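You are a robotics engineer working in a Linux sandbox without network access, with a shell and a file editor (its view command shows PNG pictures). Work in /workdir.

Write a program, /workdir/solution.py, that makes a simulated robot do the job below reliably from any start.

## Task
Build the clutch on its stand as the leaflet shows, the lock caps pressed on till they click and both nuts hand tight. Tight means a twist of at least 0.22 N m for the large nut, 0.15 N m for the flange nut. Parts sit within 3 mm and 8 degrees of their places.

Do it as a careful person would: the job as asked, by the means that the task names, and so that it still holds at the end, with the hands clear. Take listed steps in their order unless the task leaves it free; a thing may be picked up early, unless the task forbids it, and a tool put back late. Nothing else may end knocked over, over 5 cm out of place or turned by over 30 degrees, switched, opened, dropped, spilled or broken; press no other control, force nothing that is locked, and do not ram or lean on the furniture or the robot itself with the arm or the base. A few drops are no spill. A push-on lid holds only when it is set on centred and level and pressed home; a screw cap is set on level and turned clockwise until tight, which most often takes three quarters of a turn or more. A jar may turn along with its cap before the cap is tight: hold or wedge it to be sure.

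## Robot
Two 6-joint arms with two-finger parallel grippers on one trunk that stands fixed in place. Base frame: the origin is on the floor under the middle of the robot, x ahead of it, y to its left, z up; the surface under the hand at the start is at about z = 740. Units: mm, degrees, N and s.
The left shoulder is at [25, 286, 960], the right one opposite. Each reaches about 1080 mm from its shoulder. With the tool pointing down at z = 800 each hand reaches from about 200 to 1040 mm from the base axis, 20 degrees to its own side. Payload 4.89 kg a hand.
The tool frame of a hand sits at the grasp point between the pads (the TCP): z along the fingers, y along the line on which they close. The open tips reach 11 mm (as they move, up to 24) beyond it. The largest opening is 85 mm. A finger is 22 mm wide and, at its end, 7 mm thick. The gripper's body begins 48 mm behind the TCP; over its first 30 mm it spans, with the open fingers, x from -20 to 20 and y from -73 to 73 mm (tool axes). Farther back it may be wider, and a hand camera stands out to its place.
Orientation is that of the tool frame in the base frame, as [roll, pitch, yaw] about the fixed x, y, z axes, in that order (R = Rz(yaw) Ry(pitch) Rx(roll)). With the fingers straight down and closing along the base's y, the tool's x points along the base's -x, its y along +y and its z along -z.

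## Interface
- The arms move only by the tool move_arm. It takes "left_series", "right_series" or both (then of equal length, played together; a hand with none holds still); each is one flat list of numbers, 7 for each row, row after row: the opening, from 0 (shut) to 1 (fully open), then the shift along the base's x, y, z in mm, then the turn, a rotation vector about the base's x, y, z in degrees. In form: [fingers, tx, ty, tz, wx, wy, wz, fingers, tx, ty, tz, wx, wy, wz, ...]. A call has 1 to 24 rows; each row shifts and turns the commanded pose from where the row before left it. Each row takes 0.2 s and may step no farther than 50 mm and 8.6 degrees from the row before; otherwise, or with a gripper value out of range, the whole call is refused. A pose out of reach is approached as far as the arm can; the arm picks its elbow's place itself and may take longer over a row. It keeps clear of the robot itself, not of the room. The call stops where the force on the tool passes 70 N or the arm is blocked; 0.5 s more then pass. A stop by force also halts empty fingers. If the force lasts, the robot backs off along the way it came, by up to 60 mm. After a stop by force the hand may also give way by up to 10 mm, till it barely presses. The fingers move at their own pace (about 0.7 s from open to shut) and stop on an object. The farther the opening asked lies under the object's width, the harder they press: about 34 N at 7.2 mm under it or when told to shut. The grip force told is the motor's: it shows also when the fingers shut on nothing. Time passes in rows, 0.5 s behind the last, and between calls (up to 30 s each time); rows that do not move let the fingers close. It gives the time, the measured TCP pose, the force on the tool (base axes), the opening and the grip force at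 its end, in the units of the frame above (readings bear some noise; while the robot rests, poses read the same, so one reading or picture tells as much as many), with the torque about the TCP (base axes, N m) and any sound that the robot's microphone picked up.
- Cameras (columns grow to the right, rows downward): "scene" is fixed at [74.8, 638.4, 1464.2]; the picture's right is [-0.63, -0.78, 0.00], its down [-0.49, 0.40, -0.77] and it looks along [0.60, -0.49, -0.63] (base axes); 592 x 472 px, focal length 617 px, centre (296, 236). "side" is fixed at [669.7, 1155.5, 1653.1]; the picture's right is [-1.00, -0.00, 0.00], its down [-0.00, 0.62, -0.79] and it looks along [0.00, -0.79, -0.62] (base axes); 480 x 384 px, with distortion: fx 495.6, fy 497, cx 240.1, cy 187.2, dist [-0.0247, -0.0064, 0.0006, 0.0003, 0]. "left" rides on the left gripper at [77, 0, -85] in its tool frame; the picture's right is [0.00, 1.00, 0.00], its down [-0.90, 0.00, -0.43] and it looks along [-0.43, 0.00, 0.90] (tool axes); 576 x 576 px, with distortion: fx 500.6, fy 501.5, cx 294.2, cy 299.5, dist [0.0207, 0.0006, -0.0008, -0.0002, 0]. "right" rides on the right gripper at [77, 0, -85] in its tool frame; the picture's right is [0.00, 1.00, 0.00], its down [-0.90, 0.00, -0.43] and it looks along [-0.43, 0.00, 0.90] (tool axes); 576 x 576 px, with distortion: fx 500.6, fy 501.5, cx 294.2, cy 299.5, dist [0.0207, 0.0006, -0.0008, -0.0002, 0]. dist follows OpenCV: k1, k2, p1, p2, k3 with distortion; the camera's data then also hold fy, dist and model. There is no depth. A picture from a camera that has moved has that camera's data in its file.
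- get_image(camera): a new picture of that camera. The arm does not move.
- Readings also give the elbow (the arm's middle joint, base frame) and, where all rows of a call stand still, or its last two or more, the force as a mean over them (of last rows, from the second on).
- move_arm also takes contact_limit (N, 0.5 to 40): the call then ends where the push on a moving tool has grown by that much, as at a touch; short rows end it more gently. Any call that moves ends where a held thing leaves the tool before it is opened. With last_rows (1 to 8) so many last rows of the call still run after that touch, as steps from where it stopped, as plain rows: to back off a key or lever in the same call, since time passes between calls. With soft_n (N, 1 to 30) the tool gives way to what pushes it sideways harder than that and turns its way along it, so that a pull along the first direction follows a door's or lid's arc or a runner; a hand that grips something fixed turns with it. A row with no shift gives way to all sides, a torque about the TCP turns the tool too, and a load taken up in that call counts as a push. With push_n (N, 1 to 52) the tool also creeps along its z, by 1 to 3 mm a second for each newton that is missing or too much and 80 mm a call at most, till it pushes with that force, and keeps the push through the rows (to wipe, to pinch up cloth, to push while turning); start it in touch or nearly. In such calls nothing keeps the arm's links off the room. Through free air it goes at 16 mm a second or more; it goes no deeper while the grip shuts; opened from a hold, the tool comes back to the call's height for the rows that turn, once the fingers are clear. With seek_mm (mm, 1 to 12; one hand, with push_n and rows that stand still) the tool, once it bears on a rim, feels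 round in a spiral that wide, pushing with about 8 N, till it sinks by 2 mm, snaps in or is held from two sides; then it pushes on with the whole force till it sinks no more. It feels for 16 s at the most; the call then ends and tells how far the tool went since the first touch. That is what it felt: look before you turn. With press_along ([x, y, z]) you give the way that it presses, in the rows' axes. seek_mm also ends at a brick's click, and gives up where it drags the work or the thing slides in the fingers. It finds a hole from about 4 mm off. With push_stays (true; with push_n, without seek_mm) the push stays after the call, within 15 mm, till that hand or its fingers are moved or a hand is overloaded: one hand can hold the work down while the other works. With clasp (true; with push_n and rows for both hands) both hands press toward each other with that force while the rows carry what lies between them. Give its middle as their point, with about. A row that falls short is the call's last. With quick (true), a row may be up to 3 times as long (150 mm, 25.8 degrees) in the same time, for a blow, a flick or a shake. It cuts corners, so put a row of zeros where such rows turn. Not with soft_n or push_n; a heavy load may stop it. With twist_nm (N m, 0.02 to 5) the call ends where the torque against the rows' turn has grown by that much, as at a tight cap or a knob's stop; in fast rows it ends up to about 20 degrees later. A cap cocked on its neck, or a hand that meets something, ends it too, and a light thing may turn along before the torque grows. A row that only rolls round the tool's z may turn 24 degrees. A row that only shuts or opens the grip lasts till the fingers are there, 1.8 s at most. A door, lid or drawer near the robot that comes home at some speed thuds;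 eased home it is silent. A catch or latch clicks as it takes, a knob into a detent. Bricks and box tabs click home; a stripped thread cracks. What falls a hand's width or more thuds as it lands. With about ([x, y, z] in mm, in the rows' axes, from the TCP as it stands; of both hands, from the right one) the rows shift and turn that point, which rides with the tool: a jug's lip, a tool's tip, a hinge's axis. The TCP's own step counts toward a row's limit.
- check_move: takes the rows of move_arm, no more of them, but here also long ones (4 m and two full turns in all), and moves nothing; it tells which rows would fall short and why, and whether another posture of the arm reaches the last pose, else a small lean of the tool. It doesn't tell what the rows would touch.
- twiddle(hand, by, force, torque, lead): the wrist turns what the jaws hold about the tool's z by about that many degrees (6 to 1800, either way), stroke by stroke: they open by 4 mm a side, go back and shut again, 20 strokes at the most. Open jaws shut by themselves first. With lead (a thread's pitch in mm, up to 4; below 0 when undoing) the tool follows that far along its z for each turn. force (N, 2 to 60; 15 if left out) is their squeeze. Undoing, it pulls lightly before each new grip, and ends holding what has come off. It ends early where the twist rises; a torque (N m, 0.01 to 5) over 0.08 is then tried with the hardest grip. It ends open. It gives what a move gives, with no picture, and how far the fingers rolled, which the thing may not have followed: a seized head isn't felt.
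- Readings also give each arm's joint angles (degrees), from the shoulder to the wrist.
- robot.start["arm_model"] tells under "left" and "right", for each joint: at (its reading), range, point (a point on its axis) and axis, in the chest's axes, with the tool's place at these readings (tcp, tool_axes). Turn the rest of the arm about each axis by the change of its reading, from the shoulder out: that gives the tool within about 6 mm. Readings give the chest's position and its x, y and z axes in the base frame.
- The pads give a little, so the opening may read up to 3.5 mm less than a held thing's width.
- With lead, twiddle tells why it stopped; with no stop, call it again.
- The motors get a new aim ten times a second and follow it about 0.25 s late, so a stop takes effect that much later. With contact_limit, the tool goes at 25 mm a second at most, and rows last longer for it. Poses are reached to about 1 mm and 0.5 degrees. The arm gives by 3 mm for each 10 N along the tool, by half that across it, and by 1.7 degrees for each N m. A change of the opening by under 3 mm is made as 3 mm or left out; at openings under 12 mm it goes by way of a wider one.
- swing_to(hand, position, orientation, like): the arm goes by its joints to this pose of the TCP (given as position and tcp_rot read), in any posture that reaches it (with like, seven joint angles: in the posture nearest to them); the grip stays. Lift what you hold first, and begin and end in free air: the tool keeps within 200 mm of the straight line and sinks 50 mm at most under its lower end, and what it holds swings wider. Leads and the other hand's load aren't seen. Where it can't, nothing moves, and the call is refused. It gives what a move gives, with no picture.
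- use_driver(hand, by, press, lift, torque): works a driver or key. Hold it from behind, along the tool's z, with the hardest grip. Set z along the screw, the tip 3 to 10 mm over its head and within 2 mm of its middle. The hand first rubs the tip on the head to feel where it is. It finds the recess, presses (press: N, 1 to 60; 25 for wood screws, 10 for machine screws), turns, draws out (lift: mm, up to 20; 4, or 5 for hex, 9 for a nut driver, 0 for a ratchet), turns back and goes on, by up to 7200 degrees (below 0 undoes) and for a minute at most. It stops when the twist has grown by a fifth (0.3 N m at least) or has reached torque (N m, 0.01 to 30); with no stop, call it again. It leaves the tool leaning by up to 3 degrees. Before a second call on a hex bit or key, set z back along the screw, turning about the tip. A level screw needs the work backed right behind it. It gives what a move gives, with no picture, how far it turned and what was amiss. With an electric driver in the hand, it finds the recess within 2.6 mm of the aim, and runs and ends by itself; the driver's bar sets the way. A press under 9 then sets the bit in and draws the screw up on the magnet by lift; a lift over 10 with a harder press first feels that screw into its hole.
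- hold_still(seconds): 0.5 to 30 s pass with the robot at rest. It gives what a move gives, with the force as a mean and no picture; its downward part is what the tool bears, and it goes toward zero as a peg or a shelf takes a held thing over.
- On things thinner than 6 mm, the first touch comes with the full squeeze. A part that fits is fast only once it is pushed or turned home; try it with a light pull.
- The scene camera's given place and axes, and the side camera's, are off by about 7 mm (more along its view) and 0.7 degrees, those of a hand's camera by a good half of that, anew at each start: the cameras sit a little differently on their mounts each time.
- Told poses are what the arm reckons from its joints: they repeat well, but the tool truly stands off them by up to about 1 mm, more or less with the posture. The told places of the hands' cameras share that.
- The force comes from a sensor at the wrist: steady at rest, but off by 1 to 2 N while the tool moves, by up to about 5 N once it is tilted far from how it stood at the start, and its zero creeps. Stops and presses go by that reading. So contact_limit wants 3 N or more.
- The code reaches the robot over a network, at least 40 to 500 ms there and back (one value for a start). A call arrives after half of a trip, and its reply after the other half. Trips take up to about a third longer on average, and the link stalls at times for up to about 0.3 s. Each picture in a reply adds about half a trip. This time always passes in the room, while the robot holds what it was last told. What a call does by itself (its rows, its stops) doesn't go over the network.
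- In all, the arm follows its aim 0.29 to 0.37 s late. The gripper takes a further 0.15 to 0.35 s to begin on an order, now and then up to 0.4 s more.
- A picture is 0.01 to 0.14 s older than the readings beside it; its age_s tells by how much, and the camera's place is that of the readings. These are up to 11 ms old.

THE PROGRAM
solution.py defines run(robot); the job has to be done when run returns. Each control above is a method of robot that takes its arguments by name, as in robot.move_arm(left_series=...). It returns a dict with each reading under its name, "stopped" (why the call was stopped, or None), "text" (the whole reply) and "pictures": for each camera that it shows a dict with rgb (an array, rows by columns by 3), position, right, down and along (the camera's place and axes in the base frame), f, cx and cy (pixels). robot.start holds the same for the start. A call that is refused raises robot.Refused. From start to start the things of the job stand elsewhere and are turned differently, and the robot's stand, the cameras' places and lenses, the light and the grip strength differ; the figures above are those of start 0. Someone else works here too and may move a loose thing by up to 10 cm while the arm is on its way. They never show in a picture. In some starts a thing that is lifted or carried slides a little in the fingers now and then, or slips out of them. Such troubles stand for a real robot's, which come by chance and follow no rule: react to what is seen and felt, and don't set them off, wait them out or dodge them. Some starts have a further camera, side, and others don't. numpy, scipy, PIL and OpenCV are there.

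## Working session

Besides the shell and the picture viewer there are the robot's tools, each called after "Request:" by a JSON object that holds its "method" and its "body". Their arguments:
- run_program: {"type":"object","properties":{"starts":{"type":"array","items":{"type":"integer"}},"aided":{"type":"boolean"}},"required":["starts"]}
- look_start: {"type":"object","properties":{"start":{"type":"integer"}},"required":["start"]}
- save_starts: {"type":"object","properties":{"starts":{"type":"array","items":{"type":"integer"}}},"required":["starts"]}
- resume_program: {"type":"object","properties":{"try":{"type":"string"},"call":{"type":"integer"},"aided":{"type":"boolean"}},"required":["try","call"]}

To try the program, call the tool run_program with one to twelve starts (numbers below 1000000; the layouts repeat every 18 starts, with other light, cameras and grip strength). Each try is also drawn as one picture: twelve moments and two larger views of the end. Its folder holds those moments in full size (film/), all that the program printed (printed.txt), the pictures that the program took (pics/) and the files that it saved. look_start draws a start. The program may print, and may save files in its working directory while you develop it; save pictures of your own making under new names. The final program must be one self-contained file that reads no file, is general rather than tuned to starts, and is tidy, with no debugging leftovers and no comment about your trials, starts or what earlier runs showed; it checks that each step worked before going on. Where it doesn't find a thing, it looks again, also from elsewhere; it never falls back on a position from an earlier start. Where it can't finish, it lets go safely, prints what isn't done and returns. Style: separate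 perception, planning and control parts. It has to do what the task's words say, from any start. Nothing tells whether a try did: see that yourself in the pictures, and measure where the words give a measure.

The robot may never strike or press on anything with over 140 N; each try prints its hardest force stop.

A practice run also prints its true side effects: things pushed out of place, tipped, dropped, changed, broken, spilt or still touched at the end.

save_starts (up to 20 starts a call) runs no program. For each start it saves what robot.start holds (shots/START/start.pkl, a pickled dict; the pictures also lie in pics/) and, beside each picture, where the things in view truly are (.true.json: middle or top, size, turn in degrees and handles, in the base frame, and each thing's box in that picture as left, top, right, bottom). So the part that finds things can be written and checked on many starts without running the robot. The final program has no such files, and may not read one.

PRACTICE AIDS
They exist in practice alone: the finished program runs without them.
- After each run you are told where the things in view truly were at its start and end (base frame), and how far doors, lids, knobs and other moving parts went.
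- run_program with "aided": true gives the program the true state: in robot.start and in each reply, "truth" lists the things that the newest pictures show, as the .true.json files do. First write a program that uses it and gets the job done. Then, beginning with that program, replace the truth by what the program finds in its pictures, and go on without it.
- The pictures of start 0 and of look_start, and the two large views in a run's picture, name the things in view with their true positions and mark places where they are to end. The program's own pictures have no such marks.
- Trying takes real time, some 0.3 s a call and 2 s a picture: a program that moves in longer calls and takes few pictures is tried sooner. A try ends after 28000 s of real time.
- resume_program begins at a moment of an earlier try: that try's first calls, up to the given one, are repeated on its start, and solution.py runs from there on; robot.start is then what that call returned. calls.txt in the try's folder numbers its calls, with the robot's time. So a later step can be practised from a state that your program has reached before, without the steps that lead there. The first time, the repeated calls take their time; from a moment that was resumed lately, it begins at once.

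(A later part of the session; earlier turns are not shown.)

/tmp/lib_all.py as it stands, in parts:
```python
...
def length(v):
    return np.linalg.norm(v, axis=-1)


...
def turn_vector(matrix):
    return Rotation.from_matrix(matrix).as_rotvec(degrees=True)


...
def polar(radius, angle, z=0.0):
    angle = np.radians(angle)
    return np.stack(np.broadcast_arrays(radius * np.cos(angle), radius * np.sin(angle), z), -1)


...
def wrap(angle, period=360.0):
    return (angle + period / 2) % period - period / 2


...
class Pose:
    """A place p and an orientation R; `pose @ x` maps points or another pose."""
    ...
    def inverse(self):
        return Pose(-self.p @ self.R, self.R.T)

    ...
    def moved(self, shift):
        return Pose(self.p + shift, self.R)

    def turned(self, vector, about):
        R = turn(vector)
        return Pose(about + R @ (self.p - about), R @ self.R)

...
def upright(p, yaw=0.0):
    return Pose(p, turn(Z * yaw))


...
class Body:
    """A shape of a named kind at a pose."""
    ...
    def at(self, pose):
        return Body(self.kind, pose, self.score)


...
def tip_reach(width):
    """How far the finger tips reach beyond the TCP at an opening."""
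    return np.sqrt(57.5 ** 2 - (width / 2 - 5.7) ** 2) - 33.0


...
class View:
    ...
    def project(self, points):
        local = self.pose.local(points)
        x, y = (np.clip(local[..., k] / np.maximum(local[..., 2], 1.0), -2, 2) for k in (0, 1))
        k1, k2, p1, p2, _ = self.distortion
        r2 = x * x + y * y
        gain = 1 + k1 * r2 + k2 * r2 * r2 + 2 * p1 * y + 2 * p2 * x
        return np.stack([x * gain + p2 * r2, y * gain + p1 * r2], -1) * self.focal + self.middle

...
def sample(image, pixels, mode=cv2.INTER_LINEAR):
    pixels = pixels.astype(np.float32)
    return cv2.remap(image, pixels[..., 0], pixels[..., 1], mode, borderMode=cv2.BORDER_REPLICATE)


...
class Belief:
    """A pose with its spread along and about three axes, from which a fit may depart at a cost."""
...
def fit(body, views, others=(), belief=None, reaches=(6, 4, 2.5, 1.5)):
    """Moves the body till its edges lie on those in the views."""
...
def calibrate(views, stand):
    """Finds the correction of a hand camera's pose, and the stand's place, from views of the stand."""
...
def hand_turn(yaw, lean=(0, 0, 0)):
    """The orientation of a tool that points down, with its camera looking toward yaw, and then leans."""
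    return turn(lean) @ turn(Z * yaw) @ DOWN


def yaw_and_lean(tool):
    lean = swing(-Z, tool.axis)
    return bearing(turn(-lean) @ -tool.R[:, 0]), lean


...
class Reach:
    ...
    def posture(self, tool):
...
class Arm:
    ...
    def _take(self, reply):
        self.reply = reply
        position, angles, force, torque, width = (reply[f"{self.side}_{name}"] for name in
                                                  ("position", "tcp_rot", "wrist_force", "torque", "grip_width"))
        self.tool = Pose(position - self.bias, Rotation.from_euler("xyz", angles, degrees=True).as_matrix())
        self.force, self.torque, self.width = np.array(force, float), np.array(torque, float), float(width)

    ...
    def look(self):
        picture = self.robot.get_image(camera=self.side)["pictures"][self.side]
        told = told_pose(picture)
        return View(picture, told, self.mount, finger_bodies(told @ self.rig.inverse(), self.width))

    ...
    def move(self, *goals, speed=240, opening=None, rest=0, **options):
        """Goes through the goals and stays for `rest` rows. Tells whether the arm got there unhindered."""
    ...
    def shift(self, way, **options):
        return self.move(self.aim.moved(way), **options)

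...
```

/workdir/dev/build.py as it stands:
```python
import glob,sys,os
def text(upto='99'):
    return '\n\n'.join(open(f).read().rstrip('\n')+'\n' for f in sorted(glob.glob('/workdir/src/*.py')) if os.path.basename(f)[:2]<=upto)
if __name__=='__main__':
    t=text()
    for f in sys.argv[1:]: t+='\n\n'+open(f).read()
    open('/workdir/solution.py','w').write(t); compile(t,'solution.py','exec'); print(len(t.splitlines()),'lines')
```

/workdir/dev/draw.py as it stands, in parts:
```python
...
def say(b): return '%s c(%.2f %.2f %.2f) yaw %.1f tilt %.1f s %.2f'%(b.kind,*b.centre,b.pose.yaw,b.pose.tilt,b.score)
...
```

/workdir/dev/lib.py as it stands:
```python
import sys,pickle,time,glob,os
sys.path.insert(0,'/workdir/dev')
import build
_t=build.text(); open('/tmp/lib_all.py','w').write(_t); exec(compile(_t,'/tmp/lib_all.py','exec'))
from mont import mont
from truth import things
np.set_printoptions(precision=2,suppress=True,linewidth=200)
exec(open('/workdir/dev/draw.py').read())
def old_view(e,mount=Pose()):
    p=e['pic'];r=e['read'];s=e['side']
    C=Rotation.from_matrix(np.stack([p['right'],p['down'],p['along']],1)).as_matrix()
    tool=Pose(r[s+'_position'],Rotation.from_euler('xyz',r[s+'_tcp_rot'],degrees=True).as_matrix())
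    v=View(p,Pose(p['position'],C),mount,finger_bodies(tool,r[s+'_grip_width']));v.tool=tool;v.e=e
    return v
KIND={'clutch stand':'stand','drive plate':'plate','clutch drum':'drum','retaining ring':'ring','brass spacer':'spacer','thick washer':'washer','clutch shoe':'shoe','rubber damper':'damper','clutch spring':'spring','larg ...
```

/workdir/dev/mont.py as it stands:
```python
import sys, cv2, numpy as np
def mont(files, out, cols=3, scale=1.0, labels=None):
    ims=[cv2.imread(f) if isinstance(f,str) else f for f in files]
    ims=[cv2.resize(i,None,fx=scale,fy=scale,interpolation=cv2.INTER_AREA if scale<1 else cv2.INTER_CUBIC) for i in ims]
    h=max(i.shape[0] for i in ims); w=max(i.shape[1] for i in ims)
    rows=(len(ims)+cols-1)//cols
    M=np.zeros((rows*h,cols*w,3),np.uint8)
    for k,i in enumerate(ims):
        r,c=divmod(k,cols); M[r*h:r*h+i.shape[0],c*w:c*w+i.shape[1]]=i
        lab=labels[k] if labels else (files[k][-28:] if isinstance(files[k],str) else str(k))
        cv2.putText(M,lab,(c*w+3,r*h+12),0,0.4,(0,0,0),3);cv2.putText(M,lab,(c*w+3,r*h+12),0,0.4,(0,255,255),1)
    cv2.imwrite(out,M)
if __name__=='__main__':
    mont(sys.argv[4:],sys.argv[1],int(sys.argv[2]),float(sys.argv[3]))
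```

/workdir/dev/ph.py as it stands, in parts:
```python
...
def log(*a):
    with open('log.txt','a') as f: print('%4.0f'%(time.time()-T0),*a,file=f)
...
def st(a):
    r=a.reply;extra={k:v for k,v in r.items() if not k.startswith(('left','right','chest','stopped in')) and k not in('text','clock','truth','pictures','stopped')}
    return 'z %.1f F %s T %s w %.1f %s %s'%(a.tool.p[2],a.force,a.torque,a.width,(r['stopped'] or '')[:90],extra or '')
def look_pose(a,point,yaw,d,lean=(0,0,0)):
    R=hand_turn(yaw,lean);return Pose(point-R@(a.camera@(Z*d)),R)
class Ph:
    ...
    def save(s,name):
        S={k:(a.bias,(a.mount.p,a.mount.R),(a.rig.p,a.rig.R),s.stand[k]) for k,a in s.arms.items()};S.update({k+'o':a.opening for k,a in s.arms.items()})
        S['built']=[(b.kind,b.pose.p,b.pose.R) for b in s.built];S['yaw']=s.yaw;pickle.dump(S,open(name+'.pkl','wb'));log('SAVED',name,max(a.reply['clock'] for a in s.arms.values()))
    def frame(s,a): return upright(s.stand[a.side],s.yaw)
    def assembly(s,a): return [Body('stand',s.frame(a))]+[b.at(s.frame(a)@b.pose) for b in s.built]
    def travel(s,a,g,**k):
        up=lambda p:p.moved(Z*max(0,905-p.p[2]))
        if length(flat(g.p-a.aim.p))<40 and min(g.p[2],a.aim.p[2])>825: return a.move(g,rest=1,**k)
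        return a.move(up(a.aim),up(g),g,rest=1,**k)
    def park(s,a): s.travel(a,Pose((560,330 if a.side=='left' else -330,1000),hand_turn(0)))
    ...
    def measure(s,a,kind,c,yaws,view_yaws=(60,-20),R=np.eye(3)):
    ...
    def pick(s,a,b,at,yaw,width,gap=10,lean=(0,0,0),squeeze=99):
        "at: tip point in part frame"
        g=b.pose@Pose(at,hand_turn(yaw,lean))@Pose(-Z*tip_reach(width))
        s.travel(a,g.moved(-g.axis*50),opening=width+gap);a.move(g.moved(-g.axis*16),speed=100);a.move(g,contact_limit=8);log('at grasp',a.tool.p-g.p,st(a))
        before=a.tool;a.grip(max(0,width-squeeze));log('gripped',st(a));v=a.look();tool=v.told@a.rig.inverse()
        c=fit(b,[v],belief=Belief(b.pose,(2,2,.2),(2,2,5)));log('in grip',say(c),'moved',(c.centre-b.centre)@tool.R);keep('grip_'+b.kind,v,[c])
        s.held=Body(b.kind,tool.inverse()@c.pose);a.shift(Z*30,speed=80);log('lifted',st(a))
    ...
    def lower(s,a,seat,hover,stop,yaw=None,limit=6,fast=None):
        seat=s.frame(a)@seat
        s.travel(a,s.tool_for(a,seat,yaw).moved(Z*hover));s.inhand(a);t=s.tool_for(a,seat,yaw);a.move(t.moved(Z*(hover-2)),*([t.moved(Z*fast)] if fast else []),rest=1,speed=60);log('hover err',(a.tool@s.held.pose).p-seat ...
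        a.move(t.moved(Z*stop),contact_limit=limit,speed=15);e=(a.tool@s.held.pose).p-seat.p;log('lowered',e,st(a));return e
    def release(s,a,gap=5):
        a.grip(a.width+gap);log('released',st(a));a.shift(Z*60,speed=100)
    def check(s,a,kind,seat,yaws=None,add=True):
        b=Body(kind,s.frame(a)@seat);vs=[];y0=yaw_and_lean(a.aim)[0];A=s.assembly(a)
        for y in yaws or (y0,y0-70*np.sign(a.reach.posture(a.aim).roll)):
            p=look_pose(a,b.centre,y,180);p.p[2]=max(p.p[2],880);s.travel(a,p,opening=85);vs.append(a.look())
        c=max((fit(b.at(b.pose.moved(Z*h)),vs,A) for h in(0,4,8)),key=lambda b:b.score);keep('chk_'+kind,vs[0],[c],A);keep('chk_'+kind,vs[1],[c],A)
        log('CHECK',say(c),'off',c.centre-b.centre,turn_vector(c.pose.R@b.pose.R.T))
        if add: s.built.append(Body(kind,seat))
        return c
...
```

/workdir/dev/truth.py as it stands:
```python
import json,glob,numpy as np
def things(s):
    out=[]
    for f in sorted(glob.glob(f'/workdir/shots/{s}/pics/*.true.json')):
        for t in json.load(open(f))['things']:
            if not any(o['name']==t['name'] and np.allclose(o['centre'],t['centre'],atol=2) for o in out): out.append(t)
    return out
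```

View /workdir/view/a.png

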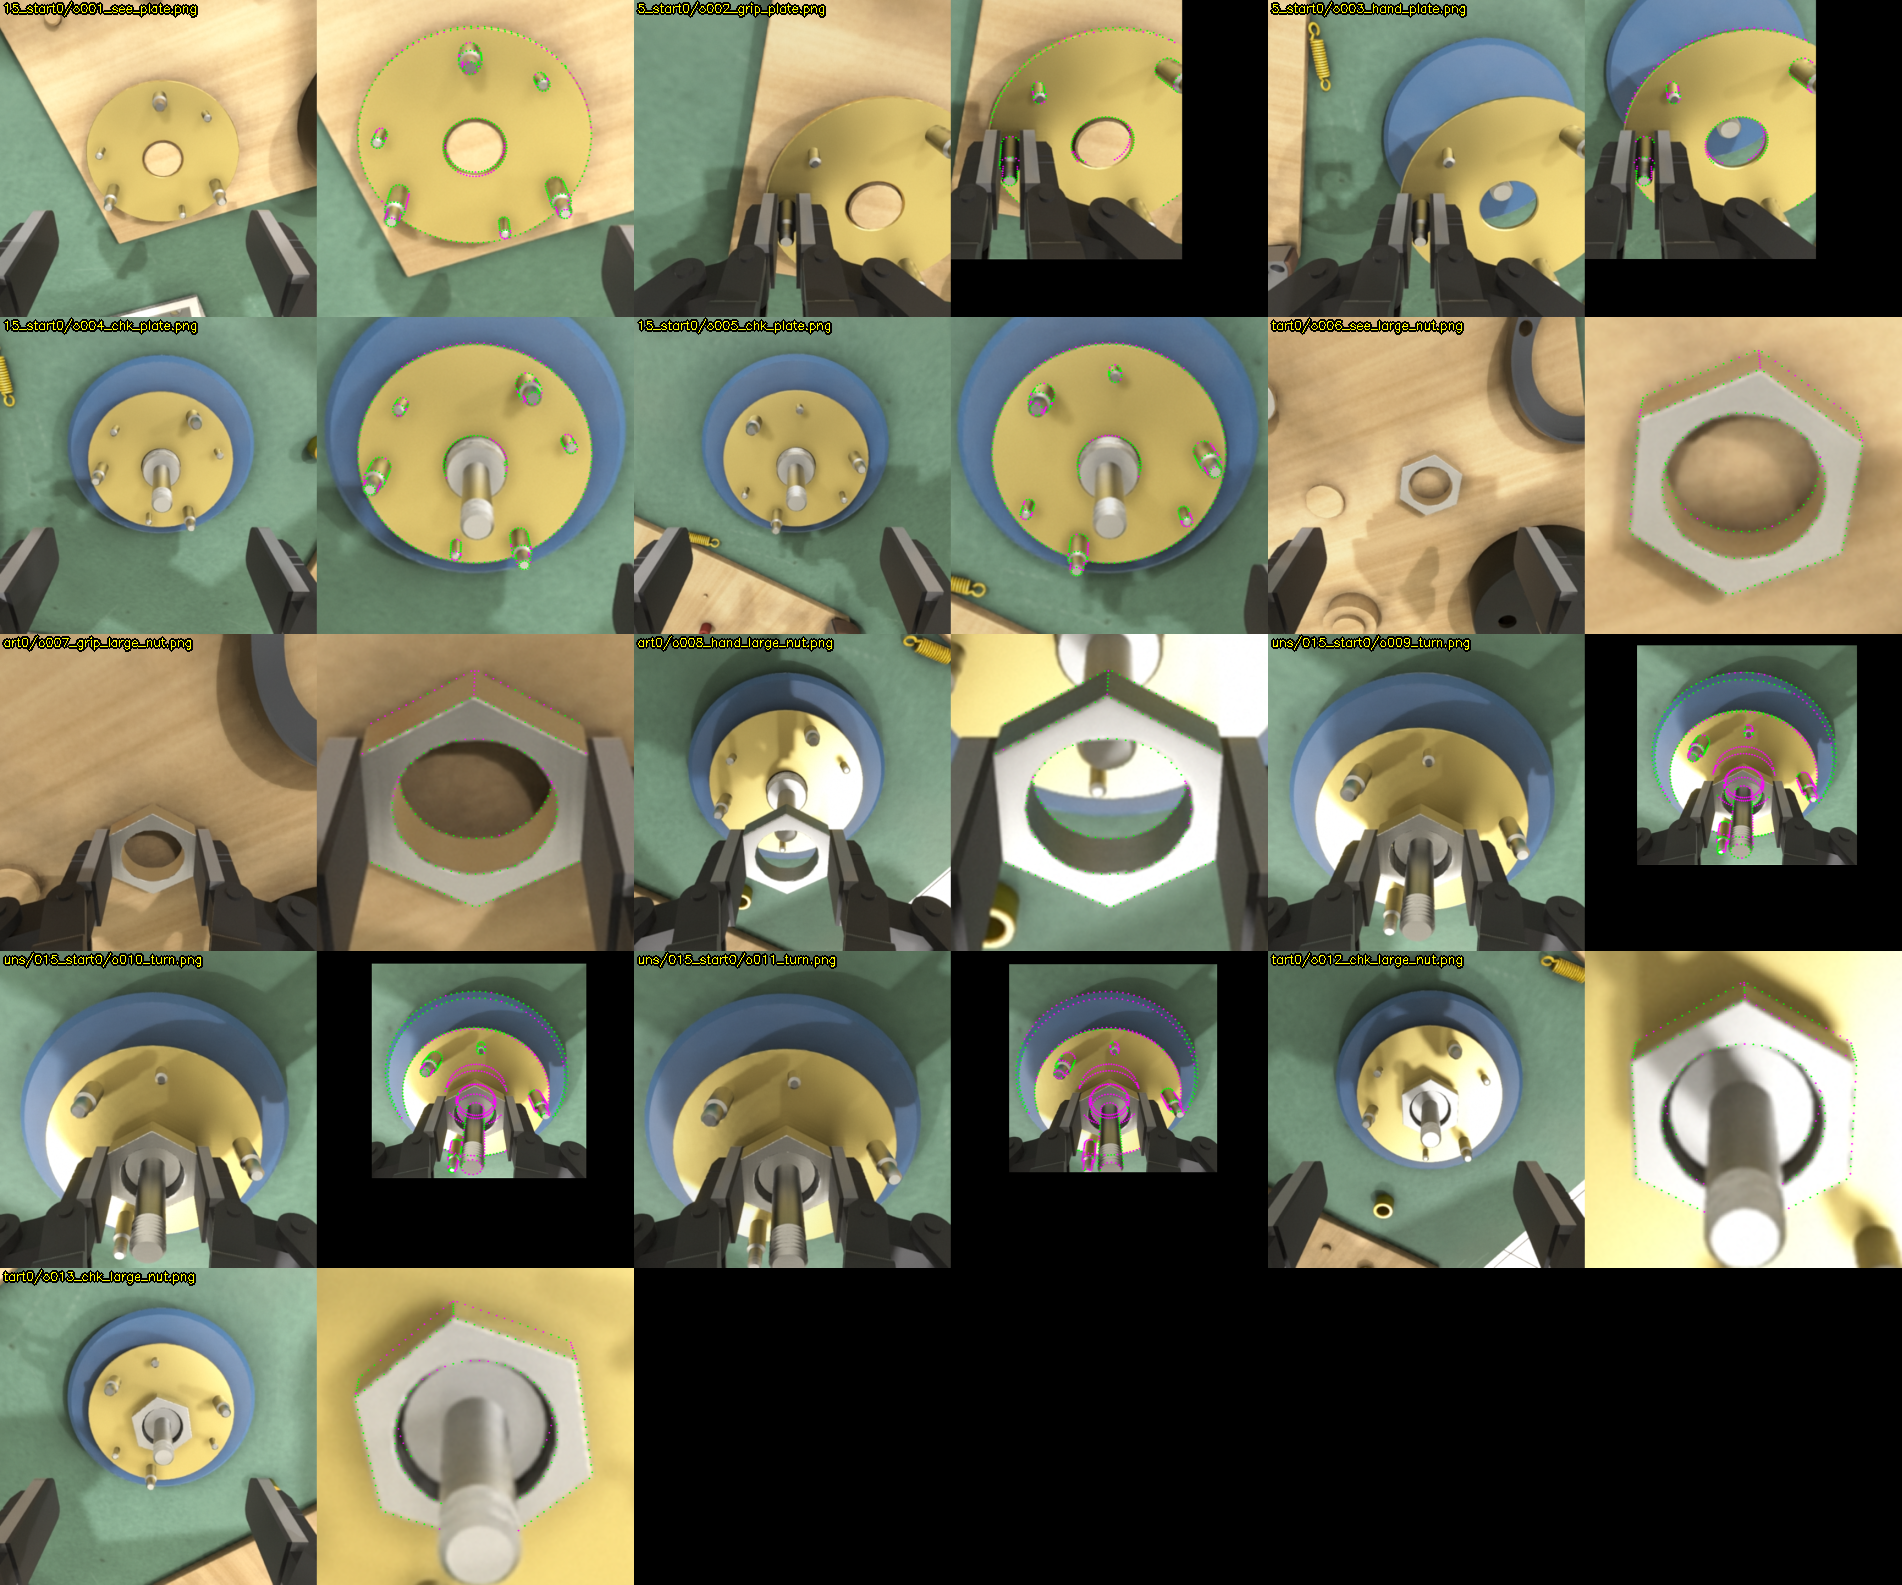

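```bash
cd /workdir && tail -5 runs/015_start0/calls.txt
```

```text
87 160.5 s move_arm
88 161.7 s move_arm
89 161.8 s get_image
90 164.8 s move_arm
91 164.9 s get_image
```

```bash
cd /workdir && cat > dev/sv.py <<'E'
from lib import *
def load(s):
    L=pickle.load(open(f'/workdir/data/survey{s}.pkl','rb'));f=f'/workdir/data/mount{s}.pkl'
    if not os.path.exists(f):
        c=[t for t in things(s) if t['name']=='clutch stand'][0]['centre'];M={}
        for side in('left','right'):
            m,b=calibrate([old_view(e) for e in L if e['side']==side and e['name']=='stand'],Body('stand',Pose((c[0],c[1],740))));M[side]=(m.p,m.R,b.pose.p)
        pickle.dump(M,open(f,'wb'))
    M=pickle.load(open(f,'rb'))
    return {side:([old_view(e,Pose(*M[side][:2])) for e in L if e['side']==side],M[side][2]) for side in M}
def rect(views,x0,x1,y0,y1,z,k=1.6):
    x,y=np.meshgrid(np.arange(x1,x0,-1/k),np.arange(y1,y0,-1/k),indexing='ij');P=np.stack([x,y,0*x+z],-1);best=np.full(x.shape,1e9);im=np.zeros((*x.shape,3),np.uint8)
    for v in views:
        u=v.project(P);d=length(u-(294,230));d[(u.min(-1)<0)|(u.max(-1)>575)|((u[...,1]>365)&(abs(u[...,0]-294)>130))]=2e9
        m=d<best;im[m]=sample(v.rgb,u)[m];best[m]=d[m]
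    im=im[:,:,::-1].copy()
    for g in range(int(x0//50+1)*50,int(x1),50): cv2.putText(im,'-%d'%g,(0,int((x1-g)*k)+4),0,.4,(0,255,255))
    for g in range(int(y0//50+1)*50,int(y1),50): cv2.putText(im,'|%d'%g,(int((y1-g)*k),10),0,.4,(0,255,255))
    return im
E
cat > /tmp/t5.py <<'E'
import sys;sys.path.insert(0,'/workdir/dev')
from sv import *
for s in range(18):
    D=load(s);M=pickle.load(open(f'/workdir/data/mount{s}.pkl','rb'));c=[t for t in things(s) if t['name']=='clutch stand'][0]['centre']
    print(s,*[(M[k][0],turn_vector(M[k][1]),M[k][2]-c+[0,0,47]) for k in M][0],'|',*[(M[k][0],turn_vector(M[k][1]),M[k][2]-c+[0,0,47]) for k in M][1])
vs,p=load(0)['right'];cv2.imwrite('/workdir/view/a.png',rect([v for v in vs if v.e['name']=='survey'],500,950,-520,-60,753,2))
E
python3 /tmp/t5.py
```

```text
0 [ 2.8   0.66 -4.1 ] [-0.12  0.66 -0.11] [ 1.24 -0.23  0.33] | [-1.78 -0.19 -6.74] [-0.05 -0.37  0.24] [ 0.43 -0.78  0.26]
1 [-1.39 -3.82  0.44] [ 0.41 -0.29 -0.24] [-0.25  0.19 -0.41] | [-1.97 -2.48  5.4 ] [-0.25 -0.31 -0.44] [1.05 0.23 0.22]
2 [ 0.6  -2.23  1.03] [ 0.21 -0.29  0.54] [-0.72 -0.76 -0.07] | [ 0.71 -2.7  -5.9 ] [-0.3   0.29 -0.48] [-0.78 -0.27  0.23]
3 [ 3.16 -1.13  4.4 ] [0.07 0.22 0.74] [-0.13  1.24  0.89] | [ 4.46 -2.48 -4.1 ] [-0.15 -0.23  0.35] [-0.    0.54 -0.4 ]
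4 [ 3.16  2.62 -0.92] [ 0.1   0.43 -0.48] [-1.16  0.6   0.17] | [-0.83 -5.4   4.25] [ 0.03 -0.01 -0.4 ] [-0.46  1.03  0.98]
5 [-2.14  2.07 -1.58] [-0.21 -0.03  0.43] [-0.83  1.77 -0.86] | [-1.41 -2.07 -5.48] [ 0.3  -0.1   0.12] [0.24 0.15 0.26]
6 [2.38 2.07 6.11] [-0.35 -0.02 -0.1 ] [ 0.28 -0.63  0.49] | [2.01 1.75 3.24] [ 0.15  0.28 -0.4 ] [ 0.2  -1.   -0.59]
7 [0.54 2.78 6.67] [-0.39  0.24 -0.22] [-0.98 -0.67 -1.17] | [-3.12  0.7  -0.67] [ 0.21  0.52 -0.13] [ 0.45 -2.32 -0.08]
8 [-4.21  0.56  5.92] [ 0.33 -0.21  0.14] [ 0.4   0.38 -0.76] | [-4.07  1.6   5.39] [-0.19 -0.05  0.25] [ 0.03 -1.27 -0.56]
9 [ 2.08 -0.23 -1.82] [0.02 0.18 0.14] [ 0.64 -0.93 -0.25] | [1.92 3.75 0.09] [-0.03 -0.32  0.33] [ 0.06  0.08 -0.03]
10 [ 0.45 -4.82  1.17] [ 0.03 -0.31  0.06] [-0.95 -0.37 -0.54] | [-2.3  -4.19 -3.05] [-0.3  -0.01  0.17] [-0.99  0.76 -0.33]
11 [1.44 2.56 2.13] [ 0.08 -0.04  0.41] [-0.57 -0.57  0.14] | [-3.83 -2.72 -2.81] [ 0.3  -0.48 -0.33] [-0.34  0.48 -0.11]
12 [-2.05  1.52  8.8 ] [-0.02  0.07 -0.33] [-0.35  0.43  0.34] | [0.06 3.16 0.92] [ 0.18  0.04 -0.13] [-0.57  0.1  -0.45]
13 [-1.39 -1.89  4.17] [-0.28  0.87 -0.18] [-0.17 -0.24  0.23] | [-1.57 -1.95  3.17] [-0.09  0.03  0.49] [-0.77 -0.13 -0.28]
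14 [-0.85 -3.09 -8.05] [-0.31 -0.41 -0.16] [ 0.46  0.96 -0.45] | [ 1.98 -2.12 -2.05] [0.16 0.09 0.05] [-0.04  0.71  0.42]
15 [-1.53 -2.64 -1.92] [-0.21  0.38 -0.42] [-0.4  -0.12 -0.32] | [ 2.43 -0.61  8.19] [ 0.02 -0.55  0.59] [-0.44  0.81  0.06]
16 [ 3.83  2.51 -2.86] [ 0.52 -0.04 -0.01] [-0.31  0.51  0.22] | [ 1.96 -3.01 -1.7 ] [ 0.13  0.28 -0.27] [ 0.2  -0.17  0.06]
17 [-5.5  -0.96  8.53] [-0.15  0.3   0.08] [ 0.05 -1.58  0.2 ] | [ 0.15 -3.08  0.93] [-0.12  0.29 -0.06] [-0.54 -1.07 -0.44]
```

View /workdir/view/a.png

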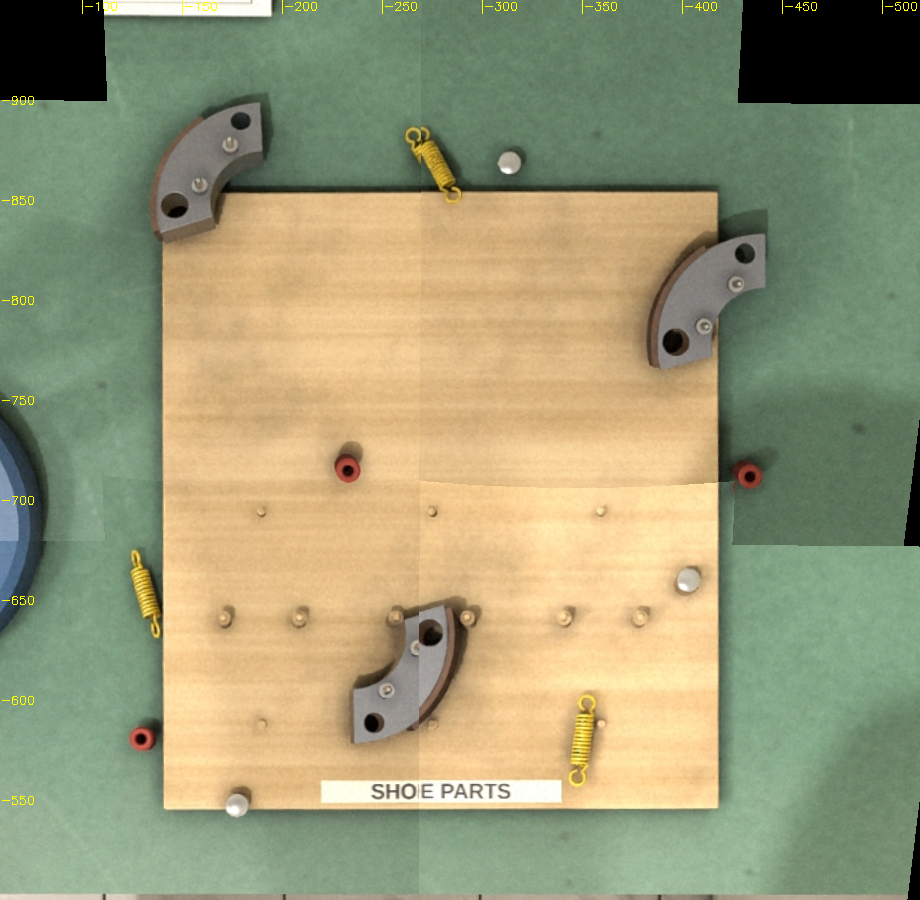

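```bash
cd /workdir && cat >> dev/ph.py <<'E'
    def refind(s,a):
        vs=[];A=s.assembly(a)
        for y in (50,-50):
            s.travel(a,look_pose(a,A[0].centre,y,200),opening=85);vs.append(a.look())
        f=fit(A[0],vs,A[1:],Belief(A[0].pose,(9,9,.3),(.01,.01,.01)),reaches=(12,8,6,4,2.5,1.5));d=f.pose.p-A[0].pose.p
        p=max((fit(A[1].at(A[1].pose.moved(d).turned(Z*y,f.pose.p)),vs,[f]) for y in range(-60,60,5)),key=lambda b:b.score)
        log('refind',a.side,d,say(p),'plate at',p.pose.p-f.pose.p);s.stand[a.side]=f.pose.p;s.yaw=p.pose.yaw
        s.built[0].pose=s.frame(a).inverse()@upright(p.pose.p,p.pose.yaw)
E
cat > dev/x2.py <<'E'
def run(robot):
    s=Ph(robot,'/workdir/runs/015_start0/nut.pkl');L,R=s.arms['left'],s.arms['right']
    g=Pose(s.stand['left']+Z*(42+tip_reach(39)),hand_turn(64.7));L.move(g.moved(Z*50),opening=48);L.move(g,speed=60)
    for k in range(3):
        L._take(robot.twiddle(hand='left',by=1200,force=25,torque=.4,lead=1.5));log('twiddle',st(L),L.reply['text'][:300],'...',L.reply['text'][-400:],L.tool.p,yaw_and_lean(L.tool))
        if L.tool.p[2]<s.stand['left'][2]+61.5 or L.reply['stopped']: break
    L.aim=L.tool;L.opening=48;L.shift(Z*70);s.built.pop();s.check(L,'large nut',upright(Z*37.6,yaw_and_lean(L.tool)[0]));s.park(L);s.refind(R);s.save('nut')
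    P=s.built[0].pose
    for third,c,off in((0,(717,-233,755),0),(120,(711,-435,746),0),(240,(581,-130,746),3)):
        b=s.measure(R,'damper',c,[0]);b=b.at(Pose(b.centre-6*Z))
        s.pick(R,b,(0,off,4),-90,12,squeeze=4.5)
        seat=P@Pose(polar(43.1,third,3));s.lower(R,seat,24,-2,yaw=wrap(third-30,180)+30,limit=8);s.release(R);s.check(R,'damper',seat)
    s.save('dampers')
    for third,c,y in((0,(610,-263,762),-126),(120,(801,-409,762),53),(240,(865,-162,760),56)):
        b=s.measure(R,'shoe',c,range(0,360,10))
        seat=P@upright(Z*3,82.5+third)
        yaw=max((-90,90),key=lambda y:-max(abs(R.reach.posture(p@Pose((39,0,33),hand_turn(y))).roll) for p in(b.pose,s.frame(R)@seat)))
        s.pick(R,b,(39.3,0,9),yaw,31.4)
        s.lower(R,seat,36,8.5);s.release(R,3.5);s.check(R,'shoe',seat)
    s.save('shoes')
    b=s.measure(R,'spring',(580,-351,753),[173,83,38,128]);seat=P@upright(polar(25.4,142.5,24.1),142.5+90)
    s.pick(R,b,(0,0,-3.7),-90,46,squeeze=4)
    s.lower(R,seat,18,-1);s.release(R);s.check(R,'spring',seat);s.save('spring1')
    b=s.measure(R,'spring',(869,-277,747),[29]);seat=P@upright(polar(25.4,262.5,24.1),262.5+90)
    s.pick(R,b,(2,0,-3.5),0,9.4)
    s.lower(R,seat.turned(seat.R[:,0]*9,seat.p),18,0);s.release(R,3.5);s.check(R,'spring',seat);s.save('spring2')
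E
python3 dev/build.py dev/ph.py dev/x2.py
```

```text
914 lines
```

Request:
{"method": "resume_program", "body": {"try": "015_start0", "call": 91}}

```text
start 0: the program crashed; ended at 165 s after 0 calls; force stops 0; side effects: none; picture: runs/016_start0/film.png
truly, at the start (base frame, mm): clutch stand middle [687.0, -1.0, 787.0], turned -152.0 degrees; drive plate middle [782.0, 248.0, 777.0], turned -90.0 degrees; clutch drum middle [807.0, 406.0, 771.0], turned -166.0 degrees; retaining ring middle [641.0, 469.0, 753.0], turned 105.0 degrees; brass spacer middle [653.0, 130.0, 747.0], turned 169.0 degrees; thick washer middle [600.0, 280.0, 761.0], turned -90.0 degrees; clutch shoe middle [865.0, -162.0, 760.0], turned 56.0 degrees; rubber damper middle [581.0, -130.0, 746.0], turned 93.0 degrees; clutch spring middle [580.0, -351.0, 753.0], turned 173.0 degrees; clutch shoe middle [610.0, -263.0, 762.0], turned -126.0 degrees; rubber damper middle [717.0, -233.0, 755.0], turned -18.0 degrees; clutch spring middle [869.0, -277.0, 747.0], turned 29.0 degrees; clutch shoe middle [801.0, -409.0, 762.0], turned 53.0 degrees; rubber damper middle [711.0, -435.0, 746.0], turned 107.0 degrees; clutch spring middle [655.0, -131.0, 744.0], turned -164.0 degrees; large nut middle [686.0, 354.0, 754.0], turned -57.0 degrees
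truly, at the end (base frame, mm): clutch stand middle [687.0, -2.0, 787.0], turned -152.0 degrees; drive plate middle [688.0, -2.0, 788.0], turned -89.0 degrees; clutch drum middle [807.0, 406.0, 771.0], turned -166.0 degrees; retaining ring middle [641.0, 469.0, 753.0], turned 105.0 degrees; brass spacer middle [653.0, 130.0, 747.0], turned 169.0 degrees; thick washer middle [600.0, 280.0, 761.0], turned -90.0 degrees; clutch shoe middle [865.0, -162.0, 760.0], turned 56.0 degrees; rubber damper middle [581.0, -130.0, 746.0], turned 93.0 degrees; clutch spring middle [580.0, -351.0, 753.0], turned 173.0 degrees; clutch shoe middle [610.0, -263.0, 762.0], turned -126.0 degrees; rubber damper middle [717.0, -233.0, 755.0], turned -18.0 degrees; clutch spring middle [869.0, -277.0, 747.0], turned 29.0 degrees; clutch shoe middle [801.0, -409.0, 762.0], turned 53.0 degrees; rubber damper middle [711.0, -435.0, 746.0], turned 107.0 degrees; clutch spring middle [655.0, -131.0, 744.0], turned -164.0 degrees; large nut middle [687.0, -2.0, 787.0], turned -85.0 degrees
Traceback (most recent call last):
  File "solution.py", line 890, in run
    s=Ph(robot,'/workdir/runs/015_start0/nut.pkl');L,R=s.arms['left'],s.arms['right']
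  File "solution.py", line 812, in __init__
    s.robot=robot;s.arms={k:Arm(robot,k) for k in('left','right')};s.stand={};s.built=[];s.yaw=0
                            ~~~^^^^^^^^^
  File "solution.py", line 731, in __init__
    self.rig = self.tool.inverse() @ told_pose(start["pictures"][side])
                                               ~~~~~~~~~~~~~~~~~^^^^^^
KeyError: 'right'
```

```bash
cd /workdir && d=$(ls -d runs/* | tail -1) && echo $d && grep -v "^left\|^right\|^chest" $d/log.txt | sed 's/ T \[[^]]*\]//; s/stopped in row.*/STOP/' && python3 dev/mont.py view/a.png 4 0.42 $d/o*hand*.png $(ls $d/o*chk*.png | sed -n '1~2p')
```

```text
runs/016_start0
grep: runs/016_start0/log.txt: No such file or directory
ls: cannot access 'runs/016_start0/o*chk*.png': No such file or directory
[ WARN:0@0.028] global loadsave.cpp:275 findDecoder imread_('runs/016_start0/o*hand*.png'): can't open/read file: check file path/integrity
Traceback (most recent call last):
  File "/workdir/dev/mont.py", line 14, in <module>
    mont(sys.argv[4:],sys.argv[1],int(sys.argv[2]),float(sys.argv[3]))
    ~~~~^^^^^^^^^^^^^^^^^^^^^^^^^^^^^^^^^^^^^^^^^^^^^^^^^^^^^^^^^^^^^^
  File "/workdir/dev/mont.py", line 4, in mont
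    ims=[cv2.resize(i,None,fx=scale,fy=scale,interpolation=cv2.INTER_AREA if scale<1 else cv2.INTER_CUBIC) for i in ims]
         ~~~~~~~~~~^^^^^^^^^^^^^^^^^^^^^^^^^^^^^^^^^^^^^^^^^^^^^^^^^^^^^^^^^^^^^^^^^^^^^^^^^^^^^^^^^^^^^^^
cv2.error: OpenCV(4.12.0) /io/opencv/modules/imgproc/src/resize.cpp:4208: error: (-215:Assertion failed) !ssize.empty() in function 'resize'
```

```bash
cd /workdir && python3 - <<'E'
p='dev/ph.py';s=open(p).read()
s=s.replace("        s.robot=robot;s.arms","        if state: robot.start['pictures']=pickle.load(open('/workdir/shots/0/start.pkl','rb'))['pictures']\n        s.robot=robot;s.arms")
open(p,'w').write(s)
E
python3 dev/build.py dev/ph.py dev/x2.py
cat > dev/last.sh <<'E'
cd /workdir; d=$(ls -d runs/* | tail -1); echo $d; tail -1 $d/calls.txt; grep -v "^left\|^right\|^chest" $d/log.txt | sed 's/ T \[[^]]*\]//; s/stopped in row.*; the c/STOP/; s/  */ /g'; python3 dev/mont.py view/a.png 4 0.42 $(ls $d/o*hand*.png $(ls $d/o*chk*.png | sed -n '1~2p')); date
E
```

```text
915 lines
```

Request:
{"method": "resume_program", "body": {"try": "015_start0", "call": 91}}

```text
start 0: the program ran to its end; ended at 569 s after 175 calls; force stops 0; side effects: none; picture: runs/017_start0/film.png
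truly, at the start (base frame, mm): clutch stand middle [687.0, -1.0, 787.0], turned -152.0 degrees; drive plate middle [782.0, 248.0, 777.0], turned -90.0 degrees; clutch drum middle [807.0, 406.0, 771.0], turned -166.0 degrees; retaining ring middle [641.0, 469.0, 753.0], turned 105.0 degrees; brass spacer middle [653.0, 130.0, 747.0], turned 169.0 degrees; thick washer middle [600.0, 280.0, 761.0], turned -90.0 degrees; clutch shoe middle [865.0, -162.0, 760.0], turned 56.0 degrees; rubber damper middle [581.0, -130.0, 746.0], turned 93.0 degrees; clutch spring middle [580.0, -351.0, 753.0], turned 173.0 degrees; clutch shoe middle [610.0, -263.0, 762.0], turned -126.0 degrees; rubber damper middle [717.0, -233.0, 755.0], turned -18.0 degrees; clutch spring middle [869.0, -277.0, 747.0], turned 29.0 degrees; clutch shoe middle [801.0, -409.0, 762.0], turned 53.0 degrees; rubber damper middle [711.0, -435.0, 746.0], turned 107.0 degrees; clutch spring middle [655.0, -131.0, 744.0], turned -164.0 degrees; large nut middle [686.0, 354.0, 754.0], turned -57.0 degrees
truly, at the end (base frame, mm): clutch stand middle [687.0, -2.0, 787.0], turned -152.0 degrees; drive plate middle [688.0, -2.0, 788.0], turned 151.0 degrees; clutch drum middle [807.0, 406.0, 771.0], turned -166.0 degrees; retaining ring middle [641.0, 469.0, 753.0], turned 105.0 degrees; brass spacer middle [653.0, 130.0, 747.0], turned 169.0 degrees; thick washer middle [600.0, 280.0, 761.0], turned -90.0 degrees; clutch shoe middle [717.0, -22.0, 790.0], turned -37.0 degrees; rubber damper middle [666.0, -39.0, 783.0], turned -116.0 degrees; clutch spring middle [668.0, 13.0, 799.0], turned -126.0 degrees; clutch shoe middle [691.0, 34.0, 790.0], turned 83.0 degrees; rubber damper middle [731.0, -2.0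, 783.0], turned 75.0 degrees; clutch spring middle [685.0, -28.0, 799.0], turned -6.0 degrees; clutch shoe middle [655.0, -17.0, 790.0], turned -157.0 degrees; rubber damper middle [666.0, 35.0, 783.0], turned 139.0 degrees; clutch spring middle [655.0, -131.0, 744.0], turned -164.0 degrees; large nut middle [687.0, -2.0, 782.0], turned -145.0 degrees
```

```bash
bash /workdir/dev/last.sh
```

```text
runs/017_start0
266 568.8 s get_image
 77 twiddle z 804.2 F [-0.2 -0.1 0.8] w 85.0 {'fingers rolled': 960.0, 'strokes': 6} clock: 234.0
fingers rolled: 960.0
strokes: 6 [687.93 -0.77 804.24] (np.float64(-175.39842916977932), array([-0.27, 0.88, 0. ]))
 122 twiddle z 811.9 F [-1. -0.4 2.9] w 85.4 the force on the tool changed by as much as was asked; the commanded pose is now the measu {'fingers rolled': 180.0, 'strokes': 2} clock: 269.9
rig ... 5, 0.01]
stopped: the force on the tool changed by as much as was asked; the commanded pose is now the measured one
fingers rolled: 180.0
strokes: 2 [689.53 -2.47 811.94] (np.float64(4.70558523507946), array([-0.86, 0.73, 0. ]))
 131 CHECK large nut c(688.30 -1.51 782.25) yaw 4.7 tilt 0.6 s 0.89 off [-0.08 -0.22 -0.34] [-0.38 -0.52 0.03]
 144 refind right [ 0. 0.02 -0.15] plate c(687.81 -1.74 787.92) yaw 0.9 tilt 0.2 s 0.72 plate at [ 0.31 -0.14 34.01]
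 144 SAVED nut 286.8
 154 measured damper c(717.08 -233.21 754.55) yaw -0.9 tilt 0.5 s 0.76
 159 at grasp [ 0.14 0.32 -0.29] z 776.8 F [ 0. -0.2 0.1] w 21.8 
 161 gripped z 776.9 F [-0.2 -0.3 0.3] w 11.3 
 162 in grip damper c(717.19 -234.14 754.55) yaw 0.0 tilt 0.6 s 0.64 moved [-0.93 0.09 -0.01]
 164 lifted z 806.7 F [-0.2 -0.1 -0.5] w 11.3 
 171 in hand damper c(730.80 -0.55 806.49) yaw 89.8 tilt 0.5 s 0.67 moved [-0.01 0. 0. ] [ 0.53 -0.36 -0. ]
 171 stand off [0.01 0.27 0. ] 0.68
 173 hover err [-0.08 0.43 21.79] z 826.9 F [ 0.1 -0.4 0.5] w 11.3 
 176 lowered [0.62 0.13 8.89] z 814.0 F [ 0.1 0.1 -0.5] w 11.3 stopped in row 7 (right hand): the force on the tool changed by as much as was asked; the 
 178 released z 814.2 F [0. 0. 0.1] w 16.4 
 186 CHECK damper c(730.50 -0.99 783.27) yaw -2.4 tilt 0.2 s 0.76 off [-0.45 0.05 0.45] [ 0.21 -0.1 -3.3 ]
 195 measured damper c(711.95 -435.73 745.40) yaw 4.1 tilt 0.6 s 0.74
 200 at grasp [-0.12 0.03 0.56] z 768.5 F [-0.2 -0.1 0.3] w 21.4 
 202 gripped z 768.6 F [-0.2 -0.2 0.3] w 11.3 
 204 in grip damper c(712.05 -436.67 745.42) yaw -0.0 tilt 0.1 s 0.66 moved [-0.94 0.08 -0.02]
 206 lifted z 798.0 F [-0.2 -0.3 0.1] w 11.3 
 213 in hand damper c(664.91 34.81 806.82) yaw 29.6 tilt 1.2 s 0.65 moved [0.02 0.01 0. ] [0.43 0.85 0. ]
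 213 stand off [ 0.01 -0.23 0. ] 0.71
 215 hover err [-0.22 -0.4 22.15] z 828.2 F [ 0. -0.1 0.4] w 11.3 
 218 lowered [-0.43 -0.37 9.75] z 815.8 F [ 0.1 -0.6 1.3] w 11.3 stopped in row 7 (right hand): the force on the tool changed by as much as was asked; the 
 221 released z 815.8 F [ 0. -0.3 0.2] w 16.8 
 229 CHECK damper c(664.47 36.00 790.65) yaw -2.3 tilt 18.2 s 0.77 off [-1.23 0.78 7.83] [-12.77 -12.91 -3.19]
 237 measured damper c(580.76 -130.16 745.65) yaw 2.3 tilt 0.2 s 0.69
 241 at grasp [-0.13 0.26 0.4 ] z 768.6 F [-0.1 -0.3 0.3] w 22.6 
 243 gripped z 768.6 F [ 0. -0.3 0.1] w 11.7 
 244 in grip damper c(580.93 -130.94 745.66) yaw -0.0 tilt 0.2 s 0.49 moved [-0.78 0.16 -0.01]
 246 lifted z 797.9 F [0. 0. 0.] w 11.7 
 254 in hand damper c(666.54 -39.79 806.78) yaw 150.0 tilt 0.3 s 0.63 moved [ 0.11 -0.12 0.01] [ 0.17 0.33 -0.03]
 254 stand off [ 0.16 -0.37 0. ] 0.72
 255 hover err [-0.36 -0.01 22.05] z 827.6 F [-0.3 0.2 0.4] w 11.7 
 257 lowered [-0.42 0.27 -0.95] z 804.6 F [-0.1 -0.7 3.3] w 11.7 
 259 released z 803.2 F [ 0.1 -0.3 0.3] w 16.4 
 266 CHECK damper c(666.27 -39.61 782.66) yaw 3.8 tilt 0.4 s 0.75 off [-0.65 -0.19 -0.16] [ 0.38 -0.11 2.85]
 266 SAVED dampers 393.3
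 275 measured shoe c(610.07 -263.22 762.49) yaw -126.3 tilt 0.2 s 0.79
 281 at grasp [0.23 0.48 0.43] z 782.5 F [-0.4 -0.1 0.4] w 41.3 
 284 gripped z 782.6 F [-0.5 -0.8 0.6] w 31.6 
 285 in grip shoe c(609.68 -263.10 762.49) yaw -126.4 tilt 0.5 s 0.77 moved [-0.39 0.13 0. ]
 287 lifted z 811.5 F [-0.6 -0.2 -2.1] w 31.6 
 296 in hand shoe c(690.56 34.02 826.59) yaw 83.8 tilt 0.5 s 0.80 moved [ 0.71 -0.04 -0.82] [ 0.35 0.36 -0.11]
 296 stand off [-0.12 -0.05 0. ] 0.69
 297 hover err [-0.17 0.54 33.5 ] z 843.0 F [-0.1 -0.4 -1.5] w 31.6 
 301 lowered [-0.43 0.39 18.77] z 828.2 F [-0.6 -0.7 -0.6] w 31.6 stopped in row 8 (right hand): the force on the tool changed by as much as was asked; the 
 304 released z 828.4 F [-0.3 0. 0.3] w 34.7 
 311 CHECK shoe c(691.34 34.00 792.80) yaw 82.3 tilt 5.6 s 0.28 off [0.01 0.41 2.87] [ 4.26 -3.69 -1.11]
 320 measured shoe c(800.81 -409.89 762.83) yaw 52.7 tilt 0.3 s 0.84
 324 at grasp [ 0.26 0.26 -0.87] z 781.5 F [-0.5 -0.4 0.5] w 41.3 
 326 gripped z 781.8 F [-0.7 -0.4 0.9] w 31.6 
 328 in grip shoe c(801.02 -409.66 762.90) yaw 51.6 tilt 0.2 s 0.80 moved [-0.02 0.31 -0.07]
 330 lifted z 811.4 F [-0.4 -0.3 -2.3] w 31.6 
 338 in hand shoe c(655.69 -17.00 825.71) yaw -156.9 tilt 0.3 s 0.75 moved [ 0.06 -0.02 -0.15] [-0.06 0.05 -0.03]
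 338 stand off [-0.01 -0.43 0. ] 0.7
 339 hover err [ 0.56 -0.54 33.41] z 842.0 F [-0.1 -0.7 -1.5] w 31.6 
 343 lowered [ 0.46 -0.54 8.31] z 816.9 F [-0.1 0. -1.5] w 31.6 
 344 released z 817.1 F [-0.4 -0.2 0.5] w 34.7 
 352 CHECK shoe c(654.88 -16.95 791.01) yaw -157.1 tilt 0.7 s 0.82 off [-0.62 -0.55 1.09] [-0.55 0.47 -0.53]
 361 measured shoe c(865.96 -163.00 760.59) yaw 55.6 tilt 12.9 s 0.77
 367 at grasp [-0.04 -0.45 0.03] z 779.1 F [-0.3 -0.4 0. ] w 41.3 
 368 gripped z 779.3 F [-0.7 -0.9 0.9] w 31.6 
 370 in grip shoe c(864.96 -163.08 760.55) yaw 55.0 tilt 13.1 s 0.81 moved [-0.75 0.61 0.26]
 372 lifted z 808.4 F [-0.3 -0.2 -2.1] w 31.6 
 375 in hand shoe c(864.12 -163.90 873.65) yaw 54.9 tilt 12.7 s 0.80 moved [ 0.24 0.01 -0.26] [0.14 0.07 0.07]
 375 stand off [0. 0. 0.] 0.0
 380 hover err [-0.34 0.22 34.2 ] z 843.7 F [ 0.2 -0.4 -1.8] w 31.6 
 384 lowered [ 0.16 0.02 12.2 ] z 821.7 F [-0.5 -0.3 -1.3] w 31.6 stopped in row 9 (right hand): the force on the tool changed by as much as was asked; the 
 386 released z 821.8 F [-0.5 -0.2 0.5] w 34.7 
 394 CHECK shoe c(716.86 -22.91 790.46) yaw -37.1 tilt 0.2 s 0.82 off [ 0.15 -0.47 0.54] [ 0.16 -0.03 -0.56]
 394 SAVED shoes 501.7
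 402 measured spring c(580.10 -351.13 753.45) yaw 172.4 tilt 6.3 s 0.61
 408 at grasp [ 0.07 0.1 -0.22] z 771.3 F [-0.7 -0.4 0.8] w 56.2 
 410 gripped z 771.3 F [-0.7 0. 1. ] w 46.0 
 411 in grip spring c(579.68 -351.22 753.46) yaw 171.9 tilt 6.0 s 0.49 moved [0.15 0.4 0.01]
 413 lifted z 800.7 F [-0.5 -0.5 0.2] w 46.0 
 421 in hand spring c(665.60 14.39 817.54) yaw -125.2 tilt 5.1 s 0.61 moved [-0.73 0.53 -1.06] [ 3.08 -4.15 -1.5 ]
 421 stand off [-0.23 -0.46 0. ] 0.71
 425 hover err [-0.59 1.35 17.37] z 832.5 F [-3.2 0.4 4. ] w 46.0 
 428 lowered [-0.65 0.96 16.57] z 831.7 F [-2. 0.8 2. ] w 46.0 stopped in row 3 (right hand): the force on the tool changed by as much as was asked; the 
 430 released z 831.5 F [-0.5 -0.7 0.7] w 51.1 
 438 CHECK spring c(668.06 12.93 797.48) yaw -126.4 tilt 14.6 s 0.60 off [ 0.61 -0.45 -0.44] [ -8.9 -11.57 0.12]
 438 SAVED spring1 535.2
 446 measured spring c(869.28 -277.23 746.85) yaw 28.5 tilt 11.0 s 0.80
 451 at grasp [ 0.56 -0.26 2.16] z 769.3 F [0.1 1.2 4.2] w 19.5 
 453 gripped z 769.4 F [1.2 0.6 4.7] w 8.6 
 454 in grip spring c(869.25 -277.06 746.86) yaw 28.3 tilt 10.7 s 0.71 moved [-0.05 0.16 -0.01]
 456 lifted z 797.4 F [-0.4 -0.2 0.3] w 8.6 
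 460 in hand spring c(684.64 -27.26 815.96) yaw -6.5 tilt 12.9 s 0.73 moved [ 0.23 -0.08 0.29] [-3.53 0.77 -0.17]
 460 stand off [ 0.23 -0.17 0.01] 0.7
 461 hover err [ 0.55 -0.7 15.63] z 836.9 F [0.4 0.3 0.6] w 8.6 
 463 lowered [ 0.65 -0.6 1.93] z 823.2 F [-0.9 -0.5 4.6] w 8.6 
 467 released z 823.3 F [-0.1 1.4 0.9] w 12.1 
 476 CHECK spring c(685.31 -27.45 798.89) yaw -6.7 tilt 5.3 s 0.60 off [ 0.37 -0.47 0.96] [ 4.91 -2.01 -0.19]
 476 SAVED spring2 568.7
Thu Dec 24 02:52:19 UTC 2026
```

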